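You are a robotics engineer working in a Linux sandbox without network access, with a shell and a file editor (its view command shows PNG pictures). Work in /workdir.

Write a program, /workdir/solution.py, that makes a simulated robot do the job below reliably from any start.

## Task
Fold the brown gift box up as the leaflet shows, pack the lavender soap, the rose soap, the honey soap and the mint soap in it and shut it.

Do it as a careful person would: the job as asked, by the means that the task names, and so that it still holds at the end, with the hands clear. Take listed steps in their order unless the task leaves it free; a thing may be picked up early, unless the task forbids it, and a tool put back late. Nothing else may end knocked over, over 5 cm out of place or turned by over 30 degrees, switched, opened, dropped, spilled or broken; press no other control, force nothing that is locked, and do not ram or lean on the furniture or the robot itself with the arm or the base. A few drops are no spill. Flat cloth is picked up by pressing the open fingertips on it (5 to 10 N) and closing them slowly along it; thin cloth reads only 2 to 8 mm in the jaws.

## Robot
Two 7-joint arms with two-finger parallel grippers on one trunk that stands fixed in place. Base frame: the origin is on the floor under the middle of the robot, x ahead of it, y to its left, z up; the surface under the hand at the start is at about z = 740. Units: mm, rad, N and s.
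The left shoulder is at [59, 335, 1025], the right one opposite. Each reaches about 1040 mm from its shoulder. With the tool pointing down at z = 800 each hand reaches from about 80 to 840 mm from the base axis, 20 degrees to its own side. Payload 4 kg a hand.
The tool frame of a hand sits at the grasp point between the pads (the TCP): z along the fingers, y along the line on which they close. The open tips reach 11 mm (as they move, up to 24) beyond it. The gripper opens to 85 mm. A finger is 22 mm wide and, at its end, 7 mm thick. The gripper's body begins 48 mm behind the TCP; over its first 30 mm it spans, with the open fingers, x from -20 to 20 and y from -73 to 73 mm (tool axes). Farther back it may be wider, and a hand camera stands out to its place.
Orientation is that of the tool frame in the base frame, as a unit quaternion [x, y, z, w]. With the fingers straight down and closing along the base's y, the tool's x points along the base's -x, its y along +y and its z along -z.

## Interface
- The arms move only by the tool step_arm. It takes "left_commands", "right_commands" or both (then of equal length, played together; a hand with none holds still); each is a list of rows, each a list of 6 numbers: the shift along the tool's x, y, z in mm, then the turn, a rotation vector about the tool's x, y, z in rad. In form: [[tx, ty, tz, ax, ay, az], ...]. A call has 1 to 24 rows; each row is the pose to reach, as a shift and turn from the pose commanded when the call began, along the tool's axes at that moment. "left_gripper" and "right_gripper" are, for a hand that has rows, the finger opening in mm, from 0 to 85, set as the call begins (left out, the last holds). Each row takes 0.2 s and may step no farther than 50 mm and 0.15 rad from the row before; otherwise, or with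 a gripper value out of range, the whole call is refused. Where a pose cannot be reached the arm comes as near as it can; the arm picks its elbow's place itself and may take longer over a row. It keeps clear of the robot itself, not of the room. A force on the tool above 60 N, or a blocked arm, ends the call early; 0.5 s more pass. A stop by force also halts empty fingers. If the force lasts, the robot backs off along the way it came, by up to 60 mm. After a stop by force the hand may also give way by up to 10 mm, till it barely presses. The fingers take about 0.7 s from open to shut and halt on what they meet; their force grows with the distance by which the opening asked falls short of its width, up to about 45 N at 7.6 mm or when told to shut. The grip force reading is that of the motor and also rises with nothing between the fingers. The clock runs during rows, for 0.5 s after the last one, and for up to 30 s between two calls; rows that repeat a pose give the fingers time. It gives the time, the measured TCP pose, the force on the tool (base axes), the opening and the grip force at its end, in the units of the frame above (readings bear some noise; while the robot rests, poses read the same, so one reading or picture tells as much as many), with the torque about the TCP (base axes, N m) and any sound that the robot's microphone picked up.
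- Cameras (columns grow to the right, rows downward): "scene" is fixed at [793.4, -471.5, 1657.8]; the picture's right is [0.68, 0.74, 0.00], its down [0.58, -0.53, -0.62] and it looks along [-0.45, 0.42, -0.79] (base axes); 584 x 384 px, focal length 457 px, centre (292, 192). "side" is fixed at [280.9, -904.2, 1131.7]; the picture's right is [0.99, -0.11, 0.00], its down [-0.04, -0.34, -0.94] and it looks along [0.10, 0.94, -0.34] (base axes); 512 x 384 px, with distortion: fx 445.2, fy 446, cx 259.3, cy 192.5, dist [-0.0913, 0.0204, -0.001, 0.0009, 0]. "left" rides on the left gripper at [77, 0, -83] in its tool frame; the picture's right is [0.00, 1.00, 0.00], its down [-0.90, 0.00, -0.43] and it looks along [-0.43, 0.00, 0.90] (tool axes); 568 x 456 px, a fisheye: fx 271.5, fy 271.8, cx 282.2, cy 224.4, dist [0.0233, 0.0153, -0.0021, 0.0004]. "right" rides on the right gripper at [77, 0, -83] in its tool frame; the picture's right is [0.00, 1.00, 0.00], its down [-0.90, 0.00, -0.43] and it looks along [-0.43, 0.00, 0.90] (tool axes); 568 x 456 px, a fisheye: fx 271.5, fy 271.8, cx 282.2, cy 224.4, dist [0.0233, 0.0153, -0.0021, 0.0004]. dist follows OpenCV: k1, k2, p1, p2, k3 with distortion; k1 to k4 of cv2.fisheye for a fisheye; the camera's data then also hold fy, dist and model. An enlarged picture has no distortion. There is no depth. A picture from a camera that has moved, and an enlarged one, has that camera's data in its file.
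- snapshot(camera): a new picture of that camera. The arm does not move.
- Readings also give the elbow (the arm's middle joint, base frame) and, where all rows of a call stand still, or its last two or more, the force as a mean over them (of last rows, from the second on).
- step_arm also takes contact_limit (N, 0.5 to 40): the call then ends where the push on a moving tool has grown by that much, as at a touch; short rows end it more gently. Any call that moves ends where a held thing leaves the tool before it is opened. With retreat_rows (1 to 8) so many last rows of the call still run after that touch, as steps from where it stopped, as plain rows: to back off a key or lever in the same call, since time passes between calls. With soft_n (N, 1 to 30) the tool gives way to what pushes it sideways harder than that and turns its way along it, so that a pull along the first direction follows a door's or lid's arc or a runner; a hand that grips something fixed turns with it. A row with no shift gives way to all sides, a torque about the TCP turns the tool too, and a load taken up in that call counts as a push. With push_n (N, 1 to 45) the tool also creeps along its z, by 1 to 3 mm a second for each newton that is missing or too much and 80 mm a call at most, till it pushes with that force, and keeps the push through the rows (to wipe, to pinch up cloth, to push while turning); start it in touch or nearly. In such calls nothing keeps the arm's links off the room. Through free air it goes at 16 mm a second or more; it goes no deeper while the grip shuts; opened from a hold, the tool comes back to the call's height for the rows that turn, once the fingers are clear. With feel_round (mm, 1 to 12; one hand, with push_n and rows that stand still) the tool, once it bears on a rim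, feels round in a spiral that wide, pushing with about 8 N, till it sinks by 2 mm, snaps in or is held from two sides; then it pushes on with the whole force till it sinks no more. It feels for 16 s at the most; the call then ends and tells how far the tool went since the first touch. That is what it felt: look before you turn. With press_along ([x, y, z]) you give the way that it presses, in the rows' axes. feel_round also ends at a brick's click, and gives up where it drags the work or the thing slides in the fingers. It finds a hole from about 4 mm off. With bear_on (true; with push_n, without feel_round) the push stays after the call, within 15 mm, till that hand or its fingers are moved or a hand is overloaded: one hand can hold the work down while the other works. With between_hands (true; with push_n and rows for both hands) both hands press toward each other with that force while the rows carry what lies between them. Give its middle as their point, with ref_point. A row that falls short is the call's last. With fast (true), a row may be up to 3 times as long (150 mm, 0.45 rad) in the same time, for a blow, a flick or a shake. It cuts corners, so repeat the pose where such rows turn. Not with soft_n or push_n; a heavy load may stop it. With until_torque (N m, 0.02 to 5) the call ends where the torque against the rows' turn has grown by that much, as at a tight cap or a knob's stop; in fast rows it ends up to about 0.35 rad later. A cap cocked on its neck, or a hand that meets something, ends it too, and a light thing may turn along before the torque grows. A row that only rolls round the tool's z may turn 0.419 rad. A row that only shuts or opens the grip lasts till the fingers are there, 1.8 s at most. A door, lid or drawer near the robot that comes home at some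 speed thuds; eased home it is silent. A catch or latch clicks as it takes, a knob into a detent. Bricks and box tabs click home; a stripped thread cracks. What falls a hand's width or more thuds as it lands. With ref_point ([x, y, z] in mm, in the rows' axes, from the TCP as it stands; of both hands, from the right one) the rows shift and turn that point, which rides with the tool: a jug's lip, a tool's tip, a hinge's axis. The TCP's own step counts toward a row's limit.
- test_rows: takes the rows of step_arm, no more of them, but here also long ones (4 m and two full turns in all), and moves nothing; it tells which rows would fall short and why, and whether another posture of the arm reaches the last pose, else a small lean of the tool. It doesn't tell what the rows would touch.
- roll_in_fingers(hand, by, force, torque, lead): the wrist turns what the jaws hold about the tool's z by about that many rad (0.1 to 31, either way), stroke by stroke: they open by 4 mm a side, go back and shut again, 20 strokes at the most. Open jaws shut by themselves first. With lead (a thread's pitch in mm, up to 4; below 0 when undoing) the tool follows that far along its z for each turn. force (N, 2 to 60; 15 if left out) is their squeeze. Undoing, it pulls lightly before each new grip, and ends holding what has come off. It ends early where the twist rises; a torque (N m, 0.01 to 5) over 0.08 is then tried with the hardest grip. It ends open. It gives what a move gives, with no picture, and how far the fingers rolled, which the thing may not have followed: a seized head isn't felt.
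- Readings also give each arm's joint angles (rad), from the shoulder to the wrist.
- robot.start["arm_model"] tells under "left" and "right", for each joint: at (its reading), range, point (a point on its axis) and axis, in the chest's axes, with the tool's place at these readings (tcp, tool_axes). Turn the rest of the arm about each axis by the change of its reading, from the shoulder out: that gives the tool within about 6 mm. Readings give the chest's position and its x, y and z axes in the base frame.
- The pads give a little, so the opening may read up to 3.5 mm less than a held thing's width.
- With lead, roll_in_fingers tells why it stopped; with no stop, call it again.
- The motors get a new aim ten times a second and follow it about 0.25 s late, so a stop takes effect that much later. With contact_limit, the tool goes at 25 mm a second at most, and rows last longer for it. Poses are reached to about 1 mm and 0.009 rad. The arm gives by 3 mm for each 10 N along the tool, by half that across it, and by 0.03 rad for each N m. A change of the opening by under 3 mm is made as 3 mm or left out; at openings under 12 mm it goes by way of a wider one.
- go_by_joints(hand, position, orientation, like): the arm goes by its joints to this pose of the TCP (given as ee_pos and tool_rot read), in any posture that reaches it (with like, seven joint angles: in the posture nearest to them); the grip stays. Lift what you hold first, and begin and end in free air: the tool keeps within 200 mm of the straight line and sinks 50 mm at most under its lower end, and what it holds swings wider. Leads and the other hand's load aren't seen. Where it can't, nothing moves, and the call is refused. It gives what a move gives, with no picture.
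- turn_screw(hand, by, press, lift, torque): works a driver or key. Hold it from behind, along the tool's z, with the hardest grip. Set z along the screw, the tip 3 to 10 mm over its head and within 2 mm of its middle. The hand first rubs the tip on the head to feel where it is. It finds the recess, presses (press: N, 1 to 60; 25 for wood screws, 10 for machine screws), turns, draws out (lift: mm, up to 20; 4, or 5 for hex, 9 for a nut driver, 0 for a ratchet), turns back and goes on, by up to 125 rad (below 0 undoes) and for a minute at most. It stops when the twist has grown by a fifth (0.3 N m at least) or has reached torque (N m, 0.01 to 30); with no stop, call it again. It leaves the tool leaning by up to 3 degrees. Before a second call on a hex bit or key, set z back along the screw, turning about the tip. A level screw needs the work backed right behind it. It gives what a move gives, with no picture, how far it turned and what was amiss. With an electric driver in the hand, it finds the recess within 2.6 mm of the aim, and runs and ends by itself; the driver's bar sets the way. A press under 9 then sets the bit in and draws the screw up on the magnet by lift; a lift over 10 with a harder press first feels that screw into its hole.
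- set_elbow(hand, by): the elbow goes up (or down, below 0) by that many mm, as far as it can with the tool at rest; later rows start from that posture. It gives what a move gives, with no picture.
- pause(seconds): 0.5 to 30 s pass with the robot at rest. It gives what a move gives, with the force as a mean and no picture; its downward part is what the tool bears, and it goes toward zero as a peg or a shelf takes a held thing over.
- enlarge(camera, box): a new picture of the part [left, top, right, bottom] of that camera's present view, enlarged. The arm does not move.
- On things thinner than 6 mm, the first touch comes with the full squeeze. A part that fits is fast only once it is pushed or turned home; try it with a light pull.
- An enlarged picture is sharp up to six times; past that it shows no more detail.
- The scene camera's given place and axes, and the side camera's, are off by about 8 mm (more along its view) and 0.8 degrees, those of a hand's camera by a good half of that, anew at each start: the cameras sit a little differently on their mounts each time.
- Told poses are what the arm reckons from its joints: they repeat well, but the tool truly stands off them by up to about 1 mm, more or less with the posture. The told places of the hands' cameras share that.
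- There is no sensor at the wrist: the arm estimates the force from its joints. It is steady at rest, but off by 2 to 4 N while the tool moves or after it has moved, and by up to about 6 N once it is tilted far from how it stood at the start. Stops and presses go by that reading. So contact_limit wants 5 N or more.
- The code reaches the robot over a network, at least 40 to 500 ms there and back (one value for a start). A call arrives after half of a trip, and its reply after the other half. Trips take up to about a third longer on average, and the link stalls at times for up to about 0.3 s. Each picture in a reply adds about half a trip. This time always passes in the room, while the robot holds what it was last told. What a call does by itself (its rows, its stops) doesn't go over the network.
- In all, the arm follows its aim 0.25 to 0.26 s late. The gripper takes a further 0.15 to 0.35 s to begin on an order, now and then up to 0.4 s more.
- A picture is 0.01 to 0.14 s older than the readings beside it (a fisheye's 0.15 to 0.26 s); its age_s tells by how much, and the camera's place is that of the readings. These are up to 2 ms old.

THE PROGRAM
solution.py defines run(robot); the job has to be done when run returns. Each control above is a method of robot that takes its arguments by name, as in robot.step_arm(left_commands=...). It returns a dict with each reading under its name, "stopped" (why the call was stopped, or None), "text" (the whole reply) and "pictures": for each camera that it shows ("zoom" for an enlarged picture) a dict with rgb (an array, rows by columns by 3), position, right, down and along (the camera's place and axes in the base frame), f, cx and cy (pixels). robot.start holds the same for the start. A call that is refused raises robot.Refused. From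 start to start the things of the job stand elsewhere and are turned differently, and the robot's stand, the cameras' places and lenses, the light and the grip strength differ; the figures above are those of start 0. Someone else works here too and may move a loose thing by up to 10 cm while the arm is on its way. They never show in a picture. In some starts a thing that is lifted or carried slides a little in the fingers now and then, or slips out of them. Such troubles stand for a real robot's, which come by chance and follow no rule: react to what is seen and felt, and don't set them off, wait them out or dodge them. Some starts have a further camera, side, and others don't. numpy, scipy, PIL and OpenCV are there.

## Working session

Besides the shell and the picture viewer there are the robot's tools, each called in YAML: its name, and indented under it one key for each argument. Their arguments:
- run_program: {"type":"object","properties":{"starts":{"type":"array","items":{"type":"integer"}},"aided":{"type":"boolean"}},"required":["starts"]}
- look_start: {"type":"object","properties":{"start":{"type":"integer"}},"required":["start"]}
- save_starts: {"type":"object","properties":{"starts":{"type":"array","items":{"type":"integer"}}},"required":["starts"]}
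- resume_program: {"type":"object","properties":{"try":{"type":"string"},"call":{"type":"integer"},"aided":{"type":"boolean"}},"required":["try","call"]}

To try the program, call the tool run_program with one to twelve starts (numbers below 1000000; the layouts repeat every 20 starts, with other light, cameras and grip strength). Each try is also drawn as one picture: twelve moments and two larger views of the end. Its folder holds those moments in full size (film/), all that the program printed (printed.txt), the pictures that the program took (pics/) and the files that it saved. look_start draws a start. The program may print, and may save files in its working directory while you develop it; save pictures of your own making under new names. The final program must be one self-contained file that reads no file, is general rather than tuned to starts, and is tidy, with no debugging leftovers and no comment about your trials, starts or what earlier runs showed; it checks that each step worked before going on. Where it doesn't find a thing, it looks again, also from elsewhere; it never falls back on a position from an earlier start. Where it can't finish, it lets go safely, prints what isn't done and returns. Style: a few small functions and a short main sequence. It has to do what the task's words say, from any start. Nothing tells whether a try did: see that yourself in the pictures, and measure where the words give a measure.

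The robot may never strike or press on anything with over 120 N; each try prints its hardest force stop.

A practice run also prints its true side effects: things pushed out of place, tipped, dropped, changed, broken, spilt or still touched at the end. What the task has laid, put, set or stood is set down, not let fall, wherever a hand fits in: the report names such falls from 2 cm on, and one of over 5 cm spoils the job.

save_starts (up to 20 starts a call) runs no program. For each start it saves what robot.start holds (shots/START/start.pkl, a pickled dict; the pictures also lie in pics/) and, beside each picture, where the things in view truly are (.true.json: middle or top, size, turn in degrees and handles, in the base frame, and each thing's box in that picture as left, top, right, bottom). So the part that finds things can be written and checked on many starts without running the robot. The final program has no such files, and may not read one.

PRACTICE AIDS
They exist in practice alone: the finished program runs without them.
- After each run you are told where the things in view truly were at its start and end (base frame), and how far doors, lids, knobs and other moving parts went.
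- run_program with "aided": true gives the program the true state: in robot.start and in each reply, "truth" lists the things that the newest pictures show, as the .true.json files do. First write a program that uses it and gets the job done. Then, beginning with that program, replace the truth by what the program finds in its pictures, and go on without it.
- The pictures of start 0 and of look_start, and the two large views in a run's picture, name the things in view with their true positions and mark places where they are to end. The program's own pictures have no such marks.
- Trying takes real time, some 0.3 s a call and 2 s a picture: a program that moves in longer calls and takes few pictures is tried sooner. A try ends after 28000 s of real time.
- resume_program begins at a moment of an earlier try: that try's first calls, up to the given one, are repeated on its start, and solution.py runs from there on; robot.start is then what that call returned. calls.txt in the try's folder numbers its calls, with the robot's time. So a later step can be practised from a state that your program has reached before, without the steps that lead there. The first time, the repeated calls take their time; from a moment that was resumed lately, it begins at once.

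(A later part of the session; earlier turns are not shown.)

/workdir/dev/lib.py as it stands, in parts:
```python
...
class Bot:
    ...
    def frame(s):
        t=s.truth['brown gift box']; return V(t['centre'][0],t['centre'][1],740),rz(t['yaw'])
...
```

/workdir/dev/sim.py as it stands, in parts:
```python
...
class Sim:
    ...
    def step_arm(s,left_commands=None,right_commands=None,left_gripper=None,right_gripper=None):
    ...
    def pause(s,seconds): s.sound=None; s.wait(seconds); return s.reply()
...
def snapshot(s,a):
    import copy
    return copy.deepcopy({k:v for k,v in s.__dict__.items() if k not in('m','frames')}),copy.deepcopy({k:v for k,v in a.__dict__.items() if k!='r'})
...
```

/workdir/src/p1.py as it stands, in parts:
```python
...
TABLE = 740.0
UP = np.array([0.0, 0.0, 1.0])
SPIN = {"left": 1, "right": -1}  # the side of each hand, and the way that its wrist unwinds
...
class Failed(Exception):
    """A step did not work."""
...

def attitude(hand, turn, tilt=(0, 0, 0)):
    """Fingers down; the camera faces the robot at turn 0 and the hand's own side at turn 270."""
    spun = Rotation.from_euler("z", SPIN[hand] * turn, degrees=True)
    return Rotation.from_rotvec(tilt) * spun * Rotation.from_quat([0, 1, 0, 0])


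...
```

run_program:
  starts: [9,16,8]
  aided: true

```text
start 9: the program ran to its end; ended at 15 s after 9 calls; force stops 0; side effects: none; picture: runs/032_start9/film.png
truly, at the start (base frame, mm): brown gift box middle [612.0, 56.0, 741.0], turned 162.0 degrees; lavender soap middle [653.0, 399.0, 749.0], turned 107.0 degrees; brown gift box inside top [612.0, 55.0, 743.0], turned 162.0 degrees; rose soap middle [527.0, 395.0, 749.0], turned -163.0 degrees; honey soap middle [818.0, -217.0, 749.0], turned -115.0 degrees; mint soap middle [422.0, -303.0, 749.0], turned 85.0 degrees; brown gift box right front ear middle [548.0, 190.0, 741.0], turned to -0.0 degrees (shut 90.0, open 0.0); brown gift box lid flap middle [520.0, -236.0, 741.0], turned to 0.0 degrees (shut 90.0, open 0.0); brown gift box lid middle [549.0, -143.0, 741.0], turned to 0.0 degrees (shut 90.0, open 0.0); brown gift box right lid wing middle [461.0, -119.0, 741.0], turned to 0.0 degrees (shut 90.0, open 0.0); brown gift box right side middle [515.0, 87.0, 741.0], turned to -0.0 degrees (shut 90.0, open 0.0); brown gift box left lid wing middle [636.0, -174.0, 741.0], turned to 0.0 degrees (shut 90.0, open 0.0); brown gift box wall top middle [654.0, 186.0, 741.0], turned to -0.0 degrees (shut 90.0, open 0.0); brown gift box front wall middle [645.0, 159.0, 741.0], turned to -0.0 degrees (shut 90.0, open 0.0); brown gift box inner wall middle [662.0, 213.0, 741.0], turned to 0.0 degrees (shut 90.0, open 0.0); brown gift box back wall middle [580.0, -46.0, 741.0], turned to -0.0 degrees (shut 90.0, open 0.0)
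truly, at the end (base frame, mm): brown gift box middle [612.0, 56.0, 741.0], turned 162.0 degrees; lavender soap middle [653.0, 399.0, 749.0], turned 107.0 degrees; brown gift box inside top [612.0, 55.0, 743.0], turned 162.0 degrees; rose soap middle [527.0, 395.0, 749.0], turned -163.0 degrees; honey soap middle [818.0, -217.0, 749.0], turned -115.0 degrees; mint soap middle [422.0, -303.0, 749.0], turned 85.0 degrees; brown gift box lid flap middle [520.0, -236.0, 741.0], turned to 0.0 degrees (shut 90.0, open 0.0); brown gift box right front ear middle [548.0, 190.0, 741.0], turned to -0.0 degrees (shut 90.0, open 0.0); brown gift box lid middle [549.0, -143.0, 741.0], turned to 0.0 degrees (shut 90.0, open 0.0); brown gift box right lid wing middle [461.0, -119.0, 741.0], turned to 0.0 degrees (shut 90.0, open 0.0); brown gift box left lid wing middle [636.0, -174.0, 741.0], turned to 0.0 degrees (shut 90.0, open 0.0); brown gift box inner wall middle [662.0, 213.0, 741.0], turned to 0.0 degrees (shut 90.0, open 0.0); brown gift box wall top middle [654.0, 186.0, 741.0], turned to -0.0 degrees (shut 90.0, open 0.0); brown gift box right side middle [515.0, 87.0, 741.0], turned to -0.0 degrees (shut 90.0, open 0.0); brown gift box front wall middle [645.0, 159.0, 741.0], turned to -0.0 degrees (shut 90.0, open 0.0); brown gift box back wall middle [580.0, -46.0, 741.0], turned to -0.0 degrees (shut 90.0, open 0.0)
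truly, parts that move: brown gift box right front ear turns from 90 (shut) to 0 (open) degrees: -0 at the start, -0 to -0 on the way, -0 at the end; brown gift box lid flap turns from 90 (shut) to 0 (open) degrees: 0 at the start, 0 to 0 on the way, 0 at the end; brown gift box lid turns from 90 (shut) to 0 (open) degrees: 0 at the start, 0 to 0 on the way, 0 at the end; brown gift box right lid wing turns from 90 (shut) to 0 (open) degrees: 0 at the start, 0 to 0 on the way, 0 at the end; brown gift box right side turns from 90 (shut) to 0 (open) degrees: -0 at the start, -0 to -0 on the way, -0 at the end; brown gift box left lid wing turns from 90 (shut) to 0 (open) degrees: 0 at the start, 0 to 0 on the way, 0 at the end; brown gift box wall top turns from 90 (shut) to 0 (open) degrees: -0 at the start, -0 to -0 on the way, -0 at the end; brown gift box front wall turns from 90 (shut) to 0 (open) degrees: -0 at the start, -0 to -0 on the way, -0 at the end
0 l [ 0.   0.  -0.1] [ 2. -2.  2.] [1.5 1.4 2.3]; 0 r [ 0.3 -0.2  0.1] [-2. -2. -2.] [1.5 1.3 2.4]; 180 l [ 0.1 -0.4  0. ] [-4.  0.  0.] ; 180 r [0.4 0.3 0.5] [ 2. -2. -2.] ; 270 l [-0.1 -0.2  0.2] [-1. -1.  0.] [ 1.6  1.3 -1.7]; 270 r [-0.1 -0.1  0.2] [ 0.  0. -0.] [ 1.6  1.3 -1.6];

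start 16: the program crashed; ended at 7 s after 8 calls; force stops 0; side effects: none; picture: runs/032_start16/film.png
truly, at the start (base frame, mm): brown gift box middle [474.0, -105.0, 741.0], turned -179.0 degrees; lavender soap middle [479.0, 298.0, 749.0], turned 44.0 degrees; brown gift box inside top [474.0, -106.0, 743.0], turned -179.0 degrees; rose soap middle [357.0, 176.0, 749.0], turned -31.0 degrees; honey soap middle [631.0, -426.0, 749.0], turned -43.0 degrees; mint soap middle [338.0, -472.0, 749.0], turned 150.0 degrees; brown gift box lid middle [479.0, -314.0, 741.0], turned to 0.0 degrees (shut 90.0, open 0.0); brown gift box lid flap middle [482.0, -411.0, 741.0], turned to 0.0 degrees (shut 90.0, open 0.0); brown gift box left lid wing middle [571.0, -315.0, 741.0], turned to 0.0 degrees (shut 90.0, open 0.0); brown gift box right lid wing middle [388.0, -320.0, 741.0], turned to 0.0 degrees (shut 90.0, open 0.0); brown gift box inner wall middle [470.0, 60.0, 741.0], turned to 0.0 degrees (shut 90.0, open 0.0); brown gift box left front ear middle [573.0, 5.0, 741.0], turned to -0.0 degrees (shut 90.0, open 0.0); brown gift box wall top middle [470.0, 31.0, 741.0], turned to -0.0 degrees (shut 90.0, open 0.0); brown gift box back wall middle [477.0, -212.0, 741.0], turned to -0.0 degrees (shut 90.0, open 0.0); brown gift box front wall middle [471.0, 3.0, 741.0], turned to -0.0 degrees (shut 90.0, open 0.0); brown gift box left back ear middle [579.0, -209.0, 741.0], turned to 0.0 degrees (shut 90.0, open 0.0)
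truly, at the end (base frame, mm): brown gift box middle [474.0, -105.0, 741.0], turned -179.0 degrees; lavender soap middle [479.0, 298.0, 749.0], turned 44.0 degrees; brown gift box inside top [474.0, -106.0, 743.0], turned -179.0 degrees; rose soap middle [357.0, 176.0, 749.0], turned -31.0 degrees; honey soap middle [631.0, -426.0, 749.0], turned -43.0 degrees; mint soap middle [338.0, -472.0, 749.0], turned 150.0 degrees; brown gift box back wall middle [477.0, -212.0, 741.0], turned to -0.0 degrees (shut 90.0, open 0.0); brown gift box right back ear middle [375.0, -214.0, 741.0], turned to 0.0 degrees (shut 90.0, open 0.0); brown gift box left back ear middle [579.0, -209.0, 741.0], turned to 0.0 degrees (shut 90.0, open 0.0); brown gift box lid middle [479.0, -314.0, 741.0], turned to 0.0 degrees (shut 90.0, open 0.0); brown gift box inner wall middle [470.0, 60.0, 741.0], turned to 0.0 degrees (shut 90.0, open 0.0); brown gift box right side middle [372.0, -107.0, 741.0], turned to -0.0 degrees (shut 90.0, open 0.0); brown gift box left side middle [576.0, -102.0, 741.0], turned to -0.0 degrees (shut 90.0, open 0.0); gift box leaflet middle [716.0, -139.0, 873.0], turned -89.0 degrees; brown gift box right lid wing middle [388.0, -320.0, 741.0], turned to 0.0 degrees (shut 90.0, open 0.0); brown gift box wall top middle [470.0, 31.0, 741.0], turned to -0.0 degrees (shut 90.0, open 0.0)
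truly, parts that move: brown gift box lid turns from 90 (shut) to 0 (open) degrees: 0 at the start, 0 to 0 on the way, 0 at the end; brown gift box lid flap turns from 90 (shut) to 0 (open) degrees: 0 at the start, 0 to 0 on the way, 0 at the end; brown gift box left lid wing turns from 90 (shut) to 0 (open) degrees: 0 at the start, 0 to 0 on the way, 0 at the end; brown gift box right lid wing turns from 90 (shut) to 0 (open) degrees: 0 at the start, 0 to 0 on the way, 0 at the end; brown gift box inner wall turns from 90 (shut) to 0 (open) degrees: 0 at the start, 0 to 0 on the way, 0 at the end; brown gift box left front ear turns from 90 (shut) to 0 (open) degrees: -0 at the start, -0 to -0 on the way, -0 at the end; brown gift box wall top turns from 90 (shut) to 0 (open) degrees: -0 at the start, -0 to -0 on the way, -0 at the end; brown gift box back wall turns from 90 (shut) to 0 (open) degrees: -0 at the start, -0 to -0 on the way, -0 at the end
0 l [ 0.2 -0.5  0.1] [ 2.  2. -2.] [1.5 1.4 2.3]; 0 r [ 0.3 -0.5  0.3] [ 0. -2. -2.] [ 1.6  1.4 -2.9]; 180 l [-0.2  0.8 -0.8] [   -0.    -3. -2323.] ; 180 r [0. 0. 0.] [0. 0. 0.] ; Traceback (most recent call last):
  File "<frozen runpy>", line 203, in _run_module_as_main
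  File "<frozen runpy>", line 88, in _run_code
  File "solution.py", line 139, in run
    a.move({h:[upright(h,470,SPIN[h]*y,z,turn)] for h in SPIN})
    ~~~~~~^^^^^^^^^^^^^^^^^^^^^^^^^^^^^^^^^^^^^^^^^^^^^^^^^^^^^
  File "solution.py", line 108, in move
    stop = self.play({hand: poses[first:first + 24] for hand, poses in rows.items()}, options | limits)
  File "solution.py", line 91, in play
    self.reading = self.robot.step_arm(**options)
                   ~~~~~~~~~~~~~~~~~~~^^^^^^^^^^^
           ~~~~~~~~~~~~^^
Refused: row 1 steps farther than a row can; nothing moved

start 8: the program ran to its end; ended at 10 s after 9 calls; force stops 0; side effects: none; picture: runs/032_start8/film.png
truly, at the start (base frame, mm): brown gift box middle [385.0, -134.0, 741.0], turned -27.0 degrees; lavender soap middle [480.0, 421.0, 749.0], turned -8.0 degrees; brown gift box inside top [386.0, -133.0, 743.0], turned -27.0 degrees; rose soap middle [416.0, 284.0, 749.0], turned -36.0 degrees; honey soap middle [659.0, -374.0, 749.0], turned 170.0 degrees; mint soap middle [360.0, -416.0, 749.0], turned -132.0 degrees; brown gift box right front ear middle [427.0, -276.0, 741.0], turned to -0.0 degrees (shut 90.0, open 0.0); brown gift box right side middle [476.0, -181.0, 741.0], turned to -0.0 degrees (shut 90.0, open 0.0); brown gift box left lid wing middle [401.0, 97.0, 741.0], turned to 0.0 degrees (shut 90.0, open 0.0); brown gift box lid middle [481.0, 52.0, 741.0], turned to 0.0 degrees (shut 90.0, open 0.0); brown gift box lid flap middle [526.0, 138.0, 741.0], turned to 0.0 degrees (shut 90.0, open 0.0); brown gift box front wall middle [336.0, -229.0, 741.0], turned to -0.0 degrees (shut 90.0, open 0.0); brown gift box wall top middle [323.0, -255.0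, 741.0], turned to -0.0 degrees (shut 90.0, open 0.0); brown gift box right back ear middle [525.0, -86.0, 741.0], turned to 0.0 degrees (shut 90.0, open 0.0); brown gift box back wall middle [434.0, -39.0, 741.0], turned to -0.0 degrees (shut 90.0, open 0.0); brown gift box left back ear middle [343.0, 8.0, 741.0], turned to 0.0 degrees (shut 90.0, open 0.0)
truly, at the end (base frame, mm): brown gift box middle [385.0, -134.0, 741.0], turned -27.0 degrees; lavender soap middle [480.0, 421.0, 749.0], turned -8.0 degrees; brown gift box inside top [386.0, -133.0, 743.0], turned -27.0 degrees; rose soap middle [416.0, 284.0, 749.0], turned -36.0 degrees; honey soap middle [659.0, -374.0, 749.0], turned 170.0 degrees; mint soap middle [360.0, -416.0, 749.0], turned -132.0 degrees; brown gift box right front ear middle [427.0, -276.0, 741.0], turned to -0.0 degrees (shut 90.0, open 0.0); brown gift box right side middle [476.0, -181.0, 741.0], turned to -0.0 degrees (shut 90.0, open 0.0); brown gift box front wall middle [336.0, -229.0, 741.0], turned to -0.0 degrees (shut 90.0, open 0.0); brown gift box wall top middle [323.0, -255.0, 741.0], turned to -0.0 degrees (shut 90.0, open 0.0); brown gift box inner wall middle [310.0, -280.0, 741.0], turned to 0.0 degrees (shut 90.0, open 0.0); brown gift box lid flap middle [526.0, 138.0, 741.0], turned to 0.0 degrees (shut 90.0, open 0.0); brown gift box left lid wing middle [401.0, 97.0, 741.0], turned to 0.0 degrees (shut 90.0, open 0.0); brown gift box right back ear middle [525.0, -86.0, 741.0], turned to 0.0 degrees (shut 90.0, open 0.0); brown gift box lid middle [481.0, 52.0, 741.0], turned to 0.0 degrees (shut 90.0, open 0.0); brown gift box left front ear middle [245.0, -183.0, 741.0], turned to -0.0 degrees (shut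 90.0, open 0.0)
truly, parts that move: brown gift box right front ear turns from 90 (shut) to 0 (open) degrees: -0 at the start, -0 to -0 on the way, -0 at the end; brown gift box right side turns from 90 (shut) to 0 (open) degrees: -0 at the start, -0 to -0 on the way, -0 at the end; brown gift box left lid wing turns from 90 (shut) to 0 (open) degrees: 0 at the start, 0 to 0 on the way, 0 at the end; brown gift box lid turns from 90 (shut) to 0 (open) degrees: 0 at the start, 0 to 0 on the way, 0 at the end; brown gift box lid flap turns from 90 (shut) to 0 (open) degrees: 0 at the start, 0 to 0 on the way, 0 at the end; brown gift box front wall turns from 90 (shut) to 0 (open) degrees: -0 at the start, -0 to -0 on the way, -0 at the end; brown gift box wall top turns from 90 (shut) to 0 (open) degrees: -0 at the start, -0 to -0 on the way, -0 at the end; brown gift box right back ear turns from 90 (shut) to 0 (open) degrees: 0 at the start, 0 to 0 on the way, 0 at the end
0 l [-0.7  0.1  0.3] [-4.  0.  0.] [1.5 1.3 2.7]; 0 r [ 0.2  0.6 -0.6] [-2. -2. -2.] [1.5 1.4 2.2]; 180 l [ 0.   0.2 -0.7] [-4. -2.  2.] ; 180 r [ 0.3  0.4 -0.1] [ 2.  0. -2.] ; 270 l [-0.5  0.  -0.2] [0. 3. 3.] [ 1.6  1.3 -1.5]; 270 r [-0.4 -0.2  0.2] [ 3. -3. -3.] [ 1.6  1.3 -1.7];
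```

```bash
cd /workdir && python - <<'E'
s=open('src/p1.py').read()
head=s[:s.index('def attitude(')]
new='''def rotation(hand, pose):
    """The tool's rotation at a pose [x, y, z, turn, tilt about x, tilt about y] of the base frame.

    Untilted, the fingers point down; the camera faces the robot at turn 0 and its own side at 270.
    """
    tilt = Rotation.from_rotvec([*pose[4:], 0], degrees=True)
    return tilt * Rotation.from_euler("z", SPIN[hand] * pose[3], degrees=True) * Rotation.from_quat([0, 1, 0, 0])


def upright(x, y, height, turn=270):
    return np.array([x, y, TABLE + height, turn, 0, 0])


class Arms:
    """Moves the two hands from pose to pose."""

    def __init__(self, robot):
        self.robot = robot
        self.reading = robot.start
        self.aim = {hand: self.pose(hand) for hand in SPIN}
        self.clicks = 0
        self.mount = {hand: np.zeros(6) for hand in SPIN}  # how far each camera is off its told place

    def pose(self, hand):
        """The measured pose; the last joint tells how far the wrist is wound up."""
        tool = Rotation.from_quat(self.reading[hand + "_tool_rot"])
        tilt = Rotation.align_vectors(tool.apply(UP), -UP)[0]
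        x, y, _ = (tilt.inv() * tool).apply([-1, 0, 0])
        turn = SPIN[hand] * np.degrees(np.arctan2(y, x))
        turn += 360 * round((150 - np.degrees(self.reading[hand + "_joint angles"][6]) - turn) / 360)
        return np.r_[self.reading[hand + "_ee_pos"], turn, tilt.as_rotvec(degrees=True)[:2]]

    def push(self, hand):
        """How hard the hand bears down."""
        return self.reading[hand + "_ft_force"][2]

    def gap(self, hand):
        return self.reading[hand + "_finger_gap"]

    def rows(self, hand, way, step):
        """Cut a way into poses that lie a step apart at the most."""
        poses = []
        for start, end in zip([self.aim[hand], *way], way):
            change = end - start
            steps = max(np.linalg.norm(change[:3]) / step, np.linalg.norm(change[3:]) / 8.2, 1)
            poses += list(np.linspace(start, end, int(np.ceil(steps)) + 1)[1:])
        return poses

    def play(self, rows, options):
        """One call of step_arm; gives the reason if it was stopped."""
        for hand, poses in rows.items():
            back = rotation(hand, self.aim[hand]).inv()
            options[hand + "_commands"] = [
                np.r_[back.apply(p[:3] - self.aim[hand][:3]), (back * rotation(hand, p)).as_rotvec()].tolist()
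                for p in poses]
        self.reading = self.robot.step_arm(**options)
        self.clicks += self.reading["text"].count("click")
        for hand in SPIN:
            if self.reading["stopped"] or hand + " hand out of reach" in self.reading["text"]:
                self.aim[hand] = self.pose(hand)
            elif hand in rows:
                self.aim[hand] = rows[hand][-1]
        return self.reading["stopped"]

    def move(self, ways, step=40, grip=None, **limits):
        """Move one hand or both along their ways; raises Failed where they meet something hard."""
        rows = {hand: self.rows(hand, way, step) for hand, way in ways.items()}
        count = max(map(len, rows.values()))
        rows = {hand: poses + poses[-1:] * (count - len(poses)) for hand, poses in rows.items()}
        idle = {hand: [aim] for hand, aim in self.aim.items() if hand not in ways}
        options = {hand + "_gripper": float(grip) for hand in ways if grip is not None} | limits
        stop = self.play({hand: poses[:24] for hand, poses in rows.items()}, options)
        done = 24
        if stop and "left the tool" not in stop:
            raise Failed(stop)
        if stop:  # whatever slips off the fingers stops both arms: take both ways up again
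            done = int(re.search(r"row (\\d+)", stop)[1]) - 1
            if idle:
                self.move(idle, 8)
        if done < count:
            self.move({hand: poses[done:] for hand, poses in rows.items()}, step + 1, **limits)

    def go(self, hand, *way, **options):
        self.move({hand: list(way)}, **options)

    def grip(self, hand, gap, pose=None, rows=3):
        self.go(hand, *[self.aim[hand] if pose is None else pose] * rows, grip=gap)

    def above(self, hand, height=110):
        """The hand's pose, raised to this height if it is lower."""
        pose = self.aim[hand].copy()
        pose[2] = max(pose[2], TABLE + height)
        return pose

    def wait(self, seconds):
        self.robot.pause(seconds=seconds)

    def picture(self, hand):
        return self.robot.snapshot(camera=hand)["pictures"][hand] | {"hand": hand}


'''
open('src/p1.py','w').write(head+new)
E
cat > dev/r1.py <<'E'
import pickle
def run(robot):
    a=Arms(robot); log=[]
    for y,z,turn in((180,280,60),(190,280,165),(300,300,270)):
        a.move({h:[upright(470,SPIN[h]*y,z,turn)] for h in SPIN})
        if 'reach' in a.reading['text']: print(a.reading['text'][-300:])
        for h in SPIN:
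            rep=robot.snapshot(camera=h); log.append((rep['pictures'][h]|{'hand':h},rep.get('truth')))
            print(round(a.reading[h+'_joint angles'][6],1),end=' ')
    pickle.dump(log,open('log.pkl','wb'))
E
cat src/p1.py dev/r1.py > solution.py; python - <<'E'
import pickle,sys
exec(open('/workdir/src/p1.py').read())
import scipy; print(scipy.__version__,sys.version)
class R: pass
for n in range(20):
    r=R(); r.start=pickle.load(open(f'/workdir/shots/{n}/start.pkl','rb')); a=Arms(r); print(n,[(round(a.aim[h][3]),r.start[h+'_joint angles'][6]) for h in SPIN],end='; ')
E
```

```text
1.16.1 3.13.15 (main, Aug  5 2026, 12:25:43) [GCC 15.3.0]
0 [(0, 2.679), (0, 2.478)]; 1 [(0, 2.534), (0, 2.421)]; 2 [(0, 2.618), (0, 2.492)]; 3 [(0, 2.522), (0, 2.583)]; 4 [(0, 2.51), (0, 2.459)]; 5 [(0, 2.555), (0, 2.616)]; 6 [(0, 2.491), (0, 2.47)]; 7 [(0, 2.576), (360, -2.731)]; 8 [(0, 2.459), (0, 2.382)]; 9 [(0, 2.424), (0, 2.498)]; 10 [(0, 2.655), (0, 2.435)]; 11 [(0, 2.744), (0, 2.47)]; 12 [(360, -2.695), (0, 2.468)]; 13 [(0, 2.48), (0, 2.445)]; 14 [(0, 2.656), (0, 2.428)]; 15 [(0, 2.829), (0, 2.595)]; 16 [(0, 2.244), (360, -2.648)]; 17 [(0, 2.62), (0, 2.429)]; 18 [(0, 2.485), (0, 2.501)]; 19 [(0, 2.489), (0, 2.634)]; 
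```

```bash
cd /workdir && python - <<'E'
import pickle,sys
for n,h in((0,'left'),(0,'right'),(7,'right'),(12,'left'),(16,'right'),(15,'left'),(16,'left')):
    s=pickle.load(open(f'/workdir/shots/{n}/start.pkl','rb')); print(n,h,s[h+'_ee_pos'],s[h+'_elbow'],s[h+'_joint angles'])
E
```

```text
0 left [494.5, 227.0, 1042.5] [221.1, 370.9, 1411.0] [-0.209, 0.415, -0.668, 1.44, 0.262, 1.375, 2.679]
0 right [530.8, -115.7, 1006.9] [291.1, -310.9, 1375.8] [0.108, 0.592, -0.572, 1.264, 0.314, 1.374, 2.478]
7 right [549.7, -341.9, 1003.0] [264.9, -224.1, 1376.8] [0.51, 0.569, 0.911, 1.415, -0.449, 1.374, -2.731]
12 left [476.5, 361.4, 1066.9] [192.2, 231.9, 1411.9] [0.693, 0.386, 1.129, 1.513, -0.349, 1.463, -2.695]
16 right [486.9, -332.4, 1011.6] [213.9, -192.0, 1391.0] [0.777, 0.499, 1.208, 1.62, -0.476, 1.354, -2.648]
15 left [478.1, 256.8, 1075.1] [183.9, 359.8, 1426.0] [-0.188, 0.314, -0.503, 1.429, 0.15, 1.436, 2.829]
16 left [538.1, 73.4, 1023.3] [347.1, 321.9, 1333.1] [0.054, 0.763, -0.991, 1.103, 0.616, 1.56, 2.244]
```

run_program:
  starts: [7,9,12,16,8,2]
  aided: true

```text
start 7: the program ran to its end; ended at 16 s after 10 calls; force stops 0; side effects: none; picture: runs/033_start7/film.png
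truly, at the start (base frame, mm): brown gift box middle [605.0, -7.0, 741.0], turned -170.0 degrees; lavender soap middle [536.0, 240.0, 749.0], turned 2.0 degrees; brown gift box inside top [605.0, -8.0, 743.0], turned -170.0 degrees; rose soap middle [635.0, 290.0, 749.0], turned 55.0 degrees; honey soap middle [372.0, -317.0, 749.0], turned -64.0 degrees; mint soap middle [662.0, -406.0, 749.0], turned 122.0 degrees; brown gift box right lid wing middle [554.0, -232.0, 741.0], turned to 0.0 degrees (shut 90.0, open 0.0); brown gift box lid flap middle [661.0, -308.0, 741.0], turned to 0.0 degrees (shut 90.0, open 0.0); brown gift box lid middle [643.0, -213.0, 741.0], turned to 0.0 degrees (shut 90.0, open 0.0); brown gift box inner wall middle [575.0, 155.0, 741.0], turned to 0.0 degrees (shut 90.0, open 0.0); brown gift box wall top middle [580.0, 127.0, 741.0], turned to -0.0 degrees (shut 90.0, open 0.0); brown gift box right front ear middle [485.0, 80.0, 741.0], turned to -0.0 degrees (shut 90.0, open 0.0); brown gift box front wall middle [586.0, 99.0, 741.0], turned to -0.0 degrees (shut 90.0, open 0.0); brown gift box right back ear middle [524.0, -130.0, 741.0], turned to 0.0 degrees (shut 90.0, open 0.0); brown gift box left lid wing middle [734.0, -199.0, 741.0], turned to 0.0 degrees (shut 90.0, open 0.0); brown gift box back wall middle [625.0, -112.0, 741.0], turned to -0.0 degrees (shut 90.0, open 0.0)
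truly, at the end (base frame, mm): brown gift box middle [605.0, -7.0, 741.0], turned -170.0 degrees; lavender soap middle [536.0, 240.0, 749.0], turned 2.0 degrees; brown gift box inside top [605.0, -8.0, 743.0], turned -170.0 degrees; rose soap middle [635.0, 290.0, 749.0], turned 55.0 degrees; honey soap middle [372.0, -317.0, 749.0], turned -64.0 degrees; mint soap middle [662.0, -406.0, 749.0], turned 122.0 degrees; brown gift box right lid wing middle [554.0, -232.0, 741.0], turned to 0.0 degrees (shut 90.0, open 0.0); brown gift box right back ear middle [524.0, -130.0, 741.0], turned to 0.0 degrees (shut 90.0, open 0.0); brown gift box inner wall middle [575.0, 155.0, 741.0], turned to 0.0 degrees (shut 90.0, open 0.0); brown gift box lid flap middle [661.0, -308.0, 741.0], turned to 0.0 degrees (shut 90.0, open 0.0); brown gift box lid middle [643.0, -213.0, 741.0], turned to 0.0 degrees (shut 90.0, open 0.0); brown gift box wall top middle [580.0, 127.0, 741.0], turned to -0.0 degrees (shut 90.0, open 0.0); brown gift box right front ear middle [485.0, 80.0, 741.0], turned to -0.0 degrees (shut 90.0, open 0.0); brown gift box front wall middle [586.0, 99.0, 741.0], turned to -0.0 degrees (shut 90.0, open 0.0); brown gift box back wall middle [625.0, -112.0, 741.0], turned to -0.0 degrees (shut 90.0, open 0.0); brown gift box right side middle [505.0, -25.0, 741.0], turned to -0.0 degrees (shut 90.0, open 0.0)
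truly, parts that move: brown gift box right lid wing turns from 90 (shut) to 0 (open) degrees: 0 at the start, 0 to 0 on the way, 0 at the end; brown gift box lid flap turns from 90 (shut) to 0 (open) degrees: 0 at the start, 0 to 0 on the way, 0 at the end; brown gift box lid turns from 90 (shut) to 0 (open) degrees: 0 at the start, 0 to 0 on the way, 0 at the end; brown gift box inner wall turns from 90 (shut) to 0 (open) degrees: 0 at the start, 0 to 0 on the way, 0 at the end; brown gift box wall top turns from 90 (shut) to 0 (open) degrees: -0 at the start, -0 to -0 on the way, -0 at the end; brown gift box right front ear turns from 90 (shut) to 0 (open) degrees: -0 at the start, -0 to -0 on the way, -0 at the end; brown gift box front wall turns from 90 (shut) to 0 (open) degrees: -0 at the start, -0 to -0 on the way, -0 at the end; brown gift box right back ear turns from 90 (shut) to 0 (open) degrees: 0 at the start, 0 to 0 on the way, 0 at the end
1.6 1.7 -0.1 -0.0 -1.6 -1.5

start 9: the program ran to its end; ended at 14 s after 9 calls; force stops 0; side effects: none; picture: runs/033_start9/film.png
truly, at the start (base frame, mm): brown gift box middle [612.0, 56.0, 741.0], turned 162.0 degrees; lavender soap middle [653.0, 399.0, 749.0], turned 107.0 degrees; brown gift box inside top [612.0, 55.0, 743.0], turned 162.0 degrees; rose soap middle [527.0, 395.0, 749.0], turned -163.0 degrees; honey soap middle [818.0, -217.0, 749.0], turned -115.0 degrees; mint soap middle [422.0, -303.0, 749.0], turned 85.0 degrees; brown gift box right front ear middle [548.0, 190.0, 741.0], turned to -0.0 degrees (shut 90.0, open 0.0); brown gift box lid flap middle [520.0, -236.0, 741.0], turned to 0.0 degrees (shut 90.0, open 0.0); brown gift box lid middle [549.0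, -143.0, 741.0], turned to 0.0 degrees (shut 90.0, open 0.0); brown gift box right lid wing middle [461.0, -119.0, 741.0], turned to 0.0 degrees (shut 90.0, open 0.0); brown gift box right side middle [515.0, 87.0, 741.0], turned to -0.0 degrees (shut 90.0, open 0.0); brown gift box left lid wing middle [636.0, -174.0, 741.0], turned to 0.0 degrees (shut 90.0, open 0.0); brown gift box wall top middle [654.0, 186.0, 741.0], turned to -0.0 degrees (shut 90.0, open 0.0); brown gift box front wall middle [645.0, 159.0, 741.0], turned to -0.0 degrees (shut 90.0, open 0.0); brown gift box inner wall middle [662.0, 213.0, 741.0], turned to 0.0 degrees (shut 90.0, open 0.0); brown gift box back wall middle [580.0, -46.0, 741.0], turned to -0.0 degrees (shut 90.0, open 0.0)
truly, at the end (base frame, mm): brown gift box middle [612.0, 56.0, 741.0], turned 162.0 degrees; lavender soap middle [653.0, 399.0, 749.0], turned 107.0 degrees; brown gift box inside top [612.0, 55.0, 743.0], turned 162.0 degrees; rose soap middle [527.0, 395.0, 749.0], turned -163.0 degrees; honey soap middle [818.0, -217.0, 749.0], turned -115.0 degrees; mint soap middle [422.0, -303.0, 749.0], turned 85.0 degrees; brown gift box lid flap middle [520.0, -236.0, 741.0], turned to 0.0 degrees (shut 90.0, open 0.0); brown gift box right front ear middle [548.0, 190.0, 741.0], turned to -0.0 degrees (shut 90.0, open 0.0); brown gift box lid middle [549.0, -143.0, 741.0], turned to 0.0 degrees (shut 90.0, open 0.0); brown gift box right lid wing middle [461.0, -119.0, 741.0], turned to 0.0 degrees (shut 90.0, open 0.0); brown gift box left lid wing middle [636.0, -174.0, 741.0], turned to 0.0 degrees (shut 90.0, open 0.0); brown gift box inner wall middle [662.0, 213.0, 741.0], turned to 0.0 degrees (shut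 90.0, open 0.0); brown gift box wall top middle [654.0, 186.0, 741.0], turned to -0.0 degrees (shut 90.0, open 0.0); brown gift box right side middle [515.0, 87.0, 741.0], turned to -0.0 degrees (shut 90.0, open 0.0); brown gift box front wall middle [645.0, 159.0, 741.0], turned to -0.0 degrees (shut 90.0, open 0.0); brown gift box back wall middle [580.0, -46.0, 741.0], turned to -0.0 degrees (shut 90.0, open 0.0)
truly, parts that move: brown gift box right front ear turns from 90 (shut) to 0 (open) degrees: -0 at the start, -0 to -0 on the way, -0 at the end; brown gift box lid flap turns from 90 (shut) to 0 (open) degrees: 0 at the start, 0 to 0 on the way, 0 at the end; brown gift box lid turns from 90 (shut) to 0 (open) degrees: 0 at the start, 0 to 0 on the way, 0 at the end; brown gift box right lid wing turns from 90 (shut) to 0 (open) degrees: 0 at the start, 0 to 0 on the way, 0 at the end; brown gift box right side turns from 90 (shut) to 0 (open) degrees: -0 at the start, -0 to -0 on the way, -0 at the end; brown gift box left lid wing turns from 90 (shut) to 0 (open) degrees: 0 at the start, 0 to 0 on the way, 0 at the end; brown gift box wall top turns from 90 (shut) to 0 (open) degrees: -0 at the start, -0 to -0 on the way, -0 at the end; brown gift box front wall turns from 90 (shut) to 0 (open) degrees: -0 at the start, -0 to -0 on the way, -0 at the end
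1.4 1.5 -0.2 -0.2 -1.7 -1.6

start 12: the program ran to its end; ended at 16 s after 10 calls; force stops 0; side effects: none; picture: runs/033_start12/film.png
truly, at the start (base frame, mm): brown gift box middle [536.0, 161.0, 741.0], turned 155.0 degrees; lavender soap middle [744.0, 315.0, 749.0], turned -116.0 degrees; brown gift box inside top [535.0, 159.0, 743.0], turned 155.0 degrees; rose soap middle [519.0, 398.0, 749.0], turned 4.0 degrees; honey soap middle [411.0, -236.0, 749.0], turned -6.0 degrees; mint soap middle [518.0, -228.0, 749.0], turned 12.0 degrees; brown gift box left lid wing middle [530.0, -71.0, 741.0], turned to 0.0 degrees (shut 90.0, open 0.0); brown gift box lid middle [448.0, -29.0, 741.0], turned to 0.0 degrees (shut 90.0, open 0.0); brown gift box lid flap middle [407.0, -118.0, 741.0], turned to 0.0 degrees (shut 90.0, open 0.0); brown gift box left back ear middle [584.0, 21.0, 741.0], turned to 0.0 degrees (shut 90.0, open 0.0); brown gift box back wall middle [491.0, 63.0, 741.0], turned to -0.0 degrees (shut 90.0, open 0.0); brown gift box right lid wing middle [363.0, 6.0, 741.0], turned to 0.0 degrees (shut 90.0, open 0.0); brown gift box right front ear middle [489.0, 301.0, 741.0], turned to -0.0 degrees (shut 90.0, open 0.0); brown gift box inner wall middle [605.0, 310.0, 741.0], turned to 0.0 degrees (shut 90.0, open 0.0); brown gift box left side middle [629.0, 118.0, 741.0], turned to -0.0 degrees (shut 90.0, open 0.0); brown gift box wall top middle [593.0, 284.0, 741.0], turned to -0.0 degrees (shut 90.0, open 0.0)
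truly, at the end (base frame, mm): brown gift box middle [536.0, 161.0, 741.0], turned 155.0 degrees; lavender soap middle [744.0, 315.0, 749.0], turned -116.0 degrees; brown gift box inside top [535.0, 159.0, 743.0], turned 155.0 degrees; rose soap middle [519.0, 398.0, 749.0], turned 4.0 degrees; honey soap middle [411.0, -236.0, 749.0], turned -6.0 degrees; mint soap middle [518.0, -228.0, 749.0], turned 12.0 degrees; brown gift box right front ear middle [489.0, 301.0, 741.0], turned to -0.0 degrees (shut 90.0, open 0.0); brown gift box right side middle [443.0, 204.0, 741.0], turned to -0.0 degrees (shut 90.0, open 0.0); brown gift box front wall middle [581.0, 258.0, 741.0], turned to -0.0 degrees (shut 90.0, open 0.0); brown gift box wall top middle [593.0, 284.0, 741.0], turned to -0.0 degrees (shut 90.0, open 0.0); brown gift box inner wall middle [605.0, 310.0, 741.0], turned to 0.0 degrees (shut 90.0, open 0.0); brown gift box lid flap middle [407.0, -118.0, 741.0], turned to 0.0 degrees (shut 90.0, open 0.0); brown gift box right back ear middle [399.0, 107.0, 741.0], turned to 0.0 degrees (shut 90.0, open 0.0); brown gift box left front ear middle [674.0, 215.0, 741.0], turned to -0.0 degrees (shut 90.0, open 0.0); brown gift box left lid wing middle [530.0, -71.0, 741.0], turned to 0.0 degrees (shut 90.0, open 0.0); brown gift box back wall middle [491.0, 63.0, 741.0], turned to -0.0 degrees (shut 90.0, open 0.0)
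truly, parts that move: brown gift box left lid wing turns from 90 (shut) to 0 (open) degrees: 0 at the start, 0 to 0 on the way, 0 at the end; brown gift box lid turns from 90 (shut) to 0 (open) degrees: 0 at the start, 0 to 0 on the way, 0 at the end; brown gift box lid flap turns from 90 (shut) to 0 (open) degrees: 0 at the start, 0 to 0 on the way, 0 at the end; brown gift box left back ear turns from 90 (shut) to 0 (open) degrees: 0 at the start, 0 to 0 on the way, 0 at the end; brown gift box back wall turns from 90 (shut) to 0 (open) degrees: -0 at the start, -0 to -0 on the way, -0 at the end; brown gift box right lid wing turns from 90 (shut) to 0 (open) degrees: 0 at the start, 0 to 0 on the way, 0 at the end; brown gift box right front ear turns from 90 (shut) to 0 (open) degrees: -0 at the start, -0 to -0 on the way, -0 at the end; brown gift box inner wall turns from 90 (shut) to 0 (open) degrees: 0 at the start, 0 to 0 on the way, 0 at the end
1.7 1.6 0.0 -0.1 -1.4 -1.5

start 16: the program ran to its end; ended at 17 s after 10 calls; force stops 0; side effects: none; picture: runs/033_start16/film.png
truly, at the start (base frame, mm): brown gift box middle [474.0, -105.0, 741.0], turned -179.0 degrees; lavender soap middle [479.0, 298.0, 749.0], turned 44.0 degrees; brown gift box inside top [474.0, -106.0, 743.0], turned -179.0 degrees; rose soap middle [357.0, 176.0, 749.0], turned -31.0 degrees; honey soap middle [631.0, -426.0, 749.0], turned -43.0 degrees; mint soap middle [338.0, -472.0, 749.0], turned 150.0 degrees; brown gift box lid middle [479.0, -314.0, 741.0], turned to 0.0 degrees (shut 90.0, open 0.0); brown gift box lid flap middle [482.0, -411.0, 741.0], turned to 0.0 degrees (shut 90.0, open 0.0); brown gift box left lid wing middle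 [571.0, -315.0, 741.0], turned to 0.0 degrees (shut 90.0, open 0.0); brown gift box right lid wing middle [388.0, -320.0, 741.0], turned to 0.0 degrees (shut 90.0, open 0.0); brown gift box inner wall middle [470.0, 60.0, 741.0], turned to 0.0 degrees (shut 90.0, open 0.0); brown gift box left front ear middle [573.0, 5.0, 741.0], turned to -0.0 degrees (shut 90.0, open 0.0); brown gift box wall top middle [470.0, 31.0, 741.0], turned to -0.0 degrees (shut 90.0, open 0.0); brown gift box back wall middle [477.0, -212.0, 741.0], turned to -0.0 degrees (shut 90.0, open 0.0); brown gift box front wall middle [471.0, 3.0, 741.0], turned to -0.0 degrees (shut 90.0, open 0.0); brown gift box left back ear middle [579.0, -209.0, 741.0], turned to 0.0 degrees (shut 90.0, open 0.0)
truly, at the end (base frame, mm): brown gift box middle [474.0, -105.0, 741.0], turned -179.0 degrees; lavender soap middle [479.0, 298.0, 749.0], turned 44.0 degrees; brown gift box inside top [474.0, -106.0, 743.0], turned -179.0 degrees; rose soap middle [357.0, 176.0, 749.0], turned -31.0 degrees; honey soap middle [631.0, -426.0, 749.0], turned -43.0 degrees; mint soap middle [338.0, -472.0, 749.0], turned 150.0 degrees; brown gift box lid middle [479.0, -314.0, 741.0], turned to 0.0 degrees (shut 90.0, open 0.0); brown gift box right lid wing middle [388.0, -320.0, 741.0], turned to 0.0 degrees (shut 90.0, open 0.0); brown gift box back wall middle [477.0, -212.0, 741.0], turned to -0.0 degrees (shut 90.0, open 0.0); brown gift box left lid wing middle [571.0, -315.0, 741.0], turned to 0.0 degrees (shut 90.0, open 0.0); brown gift box lid flap middle [482.0, -411.0, 741.0], turned to 0.0 degrees (shut 90.0, open 0.0); brown gift box right back ear middle [375.0, -214.0, 741.0], turned to 0.0 degrees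 (shut 90.0, open 0.0); brown gift box left back ear middle [579.0, -209.0, 741.0], turned to 0.0 degrees (shut 90.0, open 0.0); gift box leaflet middle [716.0, -139.0, 873.0], turned -89.0 degrees; brown gift box right side middle [372.0, -107.0, 741.0], turned to -0.0 degrees (shut 90.0, open 0.0); brown gift box left side middle [576.0, -102.0, 741.0], turned to -0.0 degrees (shut 90.0, open 0.0)
truly, parts that move: brown gift box lid turns from 90 (shut) to 0 (open) degrees: 0 at the start, 0 to 0 on the way, 0 at the end; brown gift box lid flap turns from 90 (shut) to 0 (open) degrees: 0 at the start, 0 to 0 on the way, 0 at the end; brown gift box left lid wing turns from 90 (shut) to 0 (open) degrees: 0 at the start, 0 to 0 on the way, 0 at the end; brown gift box right lid wing turns from 90 (shut) to 0 (open) degrees: 0 at the start, 0 to 0 on the way, 0 at the end; brown gift box inner wall turns from 90 (shut) to 0 (open) degrees: 0 at the start, 0 to 0 on the way, 0 at the end; brown gift box left front ear turns from 90 (shut) to 0 (open) degrees: -0 at the start, -0 to -0 on the way, -0 at the end; brown gift box wall top turns from 90 (shut) to 0 (open) degrees: -0 at the start, -0 to -0 on the way, -0 at the end; brown gift box back wall turns from 90 (shut) to 0 (open) degrees: -0 at the start, -0 to -0 on the way, -0 at the end
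1.4 1.8 -0.2 0.1 -1.6 -1.4

start 8: the program ran to its end; ended at 10 s after 9 calls; force stops 0; side effects: none; picture: runs/033_start8/film.png
truly, at the start (base frame, mm): brown gift box middle [385.0, -134.0, 741.0], turned -27.0 degrees; lavender soap middle [480.0, 421.0, 749.0], turned -8.0 degrees; brown gift box inside top [386.0, -133.0, 743.0], turned -27.0 degrees; rose soap middle [416.0, 284.0, 749.0], turned -36.0 degrees; honey soap middle [659.0, -374.0, 749.0], turned 170.0 degrees; mint soap middle [360.0, -416.0, 749.0], turned -132.0 degrees; brown gift box right front ear middle [427.0, -276.0, 741.0], turned to -0.0 degrees (shut 90.0, open 0.0); brown gift box right side middle [476.0, -181.0, 741.0], turned to -0.0 degrees (shut 90.0, open 0.0); brown gift box left lid wing middle [401.0, 97.0, 741.0], turned to 0.0 degrees (shut 90.0, open 0.0); brown gift box lid middle [481.0, 52.0, 741.0], turned to 0.0 degrees (shut 90.0, open 0.0); brown gift box lid flap middle [526.0, 138.0, 741.0], turned to 0.0 degrees (shut 90.0, open 0.0); brown gift box front wall middle [336.0, -229.0, 741.0], turned to -0.0 degrees (shut 90.0, open 0.0); brown gift box wall top middle [323.0, -255.0, 741.0], turned to -0.0 degrees (shut 90.0, open 0.0); brown gift box right back ear middle [525.0, -86.0, 741.0], turned to 0.0 degrees (shut 90.0, open 0.0); brown gift box back wall middle [434.0, -39.0, 741.0], turned to -0.0 degrees (shut 90.0, open 0.0); brown gift box left back ear middle [343.0, 8.0, 741.0], turned to 0.0 degrees (shut 90.0, open 0.0)
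truly, at the end (base frame, mm): brown gift box middle [385.0, -134.0, 741.0], turned -27.0 degrees; lavender soap middle [480.0, 421.0, 749.0], turned -8.0 degrees; brown gift box inside top [386.0, -133.0, 743.0], turned -27.0 degrees; rose soap middle [416.0, 284.0, 749.0], turned -36.0 degrees; honey soap middle [659.0, -374.0, 749.0], turned 170.0 degrees; mint soap middle [360.0, -416.0, 749.0], turned -132.0 degrees; brown gift box right front ear middle [427.0, -276.0, 741.0], turned to -0.0 degrees (shut 90.0, open 0.0); brown gift box right side middle [476.0, -181.0, 741.0], turned to -0.0 degrees (shut 90.0, open 0.0); brown gift box front wall middle [336.0, -229.0, 741.0], turned to -0.0 degrees (shut 90.0, open 0.0); brown gift box wall top middle [323.0, -255.0, 741.0], turned to -0.0 degrees (shut 90.0, open 0.0); brown gift box inner wall middle [310.0, -280.0, 741.0], turned to 0.0 degrees (shut 90.0, open 0.0); brown gift box lid flap middle [526.0, 138.0, 741.0], turned to 0.0 degrees (shut 90.0, open 0.0); brown gift box left lid wing middle [401.0, 97.0, 741.0], turned to 0.0 degrees (shut 90.0, open 0.0); brown gift box right back ear middle [525.0, -86.0, 741.0], turned to 0.0 degrees (shut 90.0, open 0.0); brown gift box lid middle [481.0, 52.0, 741.0], turned to 0.0 degrees (shut 90.0, open 0.0); brown gift box left front ear middle [245.0, -183.0, 741.0], turned to -0.0 degrees (shut 90.0, open 0.0)
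truly, parts that move: brown gift box right front ear turns from 90 (shut) to 0 (open) degrees: -0 at the start, -0 to -0 on the way, -0 at the end; brown gift box right side turns from 90 (shut) to 0 (open) degrees: -0 at the start, -0 to -0 on the way, -0 at the end; brown gift box left lid wing turns from 90 (shut) to 0 (open) degrees: 0 at the start, 0 to 0 on the way, 0 at the end; brown gift box lid turns from 90 (shut) to 0 (open) degrees: 0 at the start, 0 to 0 on the way, 0 at the end; brown gift box lid flap turns from 90 (shut) to 0 (open) degrees: 0 at the start, 0 to 0 on the way, 0 at the end; brown gift box front wall turns from 90 (shut) to 0 (open) degrees: -0 at the start, -0 to -0 on the way, -0 at the end; brown gift box wall top turns from 90 (shut) to 0 (open) degrees: -0 at the start, -0 to -0 on the way, -0 at the end; brown gift box right back ear turns from 90 (shut) to 0 (open) degrees: 0 at the start, 0 to 0 on the way, 0 at the end
1.7 1.3 -0.0 -0.3 -1.5 -1.7

start 2: the program ran to its end; ended at 9 s after 9 calls; force stops 0; side effects: none; picture: runs/033_start2/film.png
truly, at the start (base frame, mm): brown gift box middle [564.0, 49.0, 741.0], turned 170.0 degrees; lavender soap middle [472.0, 324.0, 749.0], turned 28.0 degrees; brown gift box inside top [564.0, 48.0, 743.0], turned 170.0 degrees; rose soap middle [670.0, 374.0, 749.0], turned 157.0 degrees; honey soap middle [702.0, -354.0, 749.0], turned -170.0 degrees; mint soap middle [427.0, -371.0, 749.0], turned 64.0 degrees; brown gift box right front ear middle [482.0, 173.0, 741.0], turned to -0.0 degrees (shut 90.0, open 0.0); brown gift box wall top middle [587.0, 183.0, 741.0], turned to -0.0 degrees (shut 90.0, open 0.0); brown gift box front wall middle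 [582.0, 155.0, 741.0], turned to -0.0 degrees (shut 90.0, open 0.0); brown gift box inner wall middle [592.0, 211.0, 741.0], turned to 0.0 degrees (shut 90.0, open 0.0); brown gift box right side middle [463.0, 67.0, 741.0], turned to -0.0 degrees (shut 90.0, open 0.0); brown gift box left front ear middle [683.0, 137.0, 741.0], turned to -0.0 degrees (shut 90.0, open 0.0); brown gift box left side middle [665.0, 31.0, 741.0], turned to -0.0 degrees (shut 90.0, open 0.0); brown gift box right lid wing middle [437.0, -144.0, 741.0], turned to 0.0 degrees (shut 90.0, open 0.0); brown gift box right back ear middle [445.0, -38.0, 741.0], turned to 0.0 degrees (shut 90.0, open 0.0); brown gift box lid middle [528.0, -157.0, 741.0], turned to 0.0 degrees (shut 90.0, open 0.0)
truly, at the end (base frame, mm): brown gift box middle [564.0, 49.0, 741.0], turned 170.0 degrees; lavender soap middle [472.0, 324.0, 749.0], turned 28.0 degrees; brown gift box inside top [564.0, 48.0, 743.0], turned 170.0 degrees; rose soap middle [670.0, 374.0, 749.0], turned 157.0 degrees; honey soap middle [702.0, -354.0, 749.0], turned -170.0 degrees; mint soap middle [427.0, -371.0, 749.0], turned 64.0 degrees; brown gift box lid flap middle [511.0, -253.0, 741.0], turned to 0.0 degrees (shut 90.0, open 0.0); brown gift box right front ear middle [482.0, 173.0, 741.0], turned to -0.0 degrees (shut 90.0, open 0.0); brown gift box inner wall middle [592.0, 211.0, 741.0], turned to 0.0 degrees (shut 90.0, open 0.0); brown gift box lid middle [528.0, -157.0, 741.0], turned to 0.0 degrees (shut 90.0, open 0.0); brown gift box right lid wing middle [437.0, -144.0, 741.0], turned to 0.0 degrees (shut 90.0, open 0.0); brown gift box wall top middle [587.0, 183.0, 741.0], turned to -0.0 degrees (shut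 90.0, open 0.0); brown gift box front wall middle [582.0, 155.0, 741.0], turned to -0.0 degrees (shut 90.0, open 0.0); brown gift box left lid wing middle [617.0, -176.0, 741.0], turned to 0.0 degrees (shut 90.0, open 0.0); brown gift box right side middle [463.0, 67.0, 741.0], turned to -0.0 degrees (shut 90.0, open 0.0); brown gift box back wall middle [545.0, -56.0, 741.0], turned to -0.0 degrees (shut 90.0, open 0.0)
truly, parts that move: brown gift box right front ear turns from 90 (shut) to 0 (open) degrees: -0 at the start, -0 to -0 on the way, -0 at the end; brown gift box wall top turns from 90 (shut) to 0 (open) degrees: -0 at the start, -0 to -0 on the way, -0 at the end; brown gift box front wall turns from 90 (shut) to 0 (open) degrees: -0 at the start, -0 to -0 on the way, -0 at the end; brown gift box inner wall turns from 90 (shut) to 0 (open) degrees: 0 at the start, 0 to 0 on the way, 0 at the end; brown gift box right side turns from 90 (shut) to 0 (open) degrees: -0 at the start, -0 to -0 on the way, -0 at the end; brown gift box left front ear turns from 90 (shut) to 0 (open) degrees: -0 at the start, -0 to -0 on the way, -0 at the end; brown gift box left side turns from 90 (shut) to 0 (open) degrees: -0 at the start, -0 to -0 on the way, -0 at the end; brown gift box right lid wing turns from 90 (shut) to 0 (open) degrees: 0 at the start, 0 to 0 on the way, 0 at the end
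1.6 1.6 -0.1 -0.1 -1.5 -1.6
```

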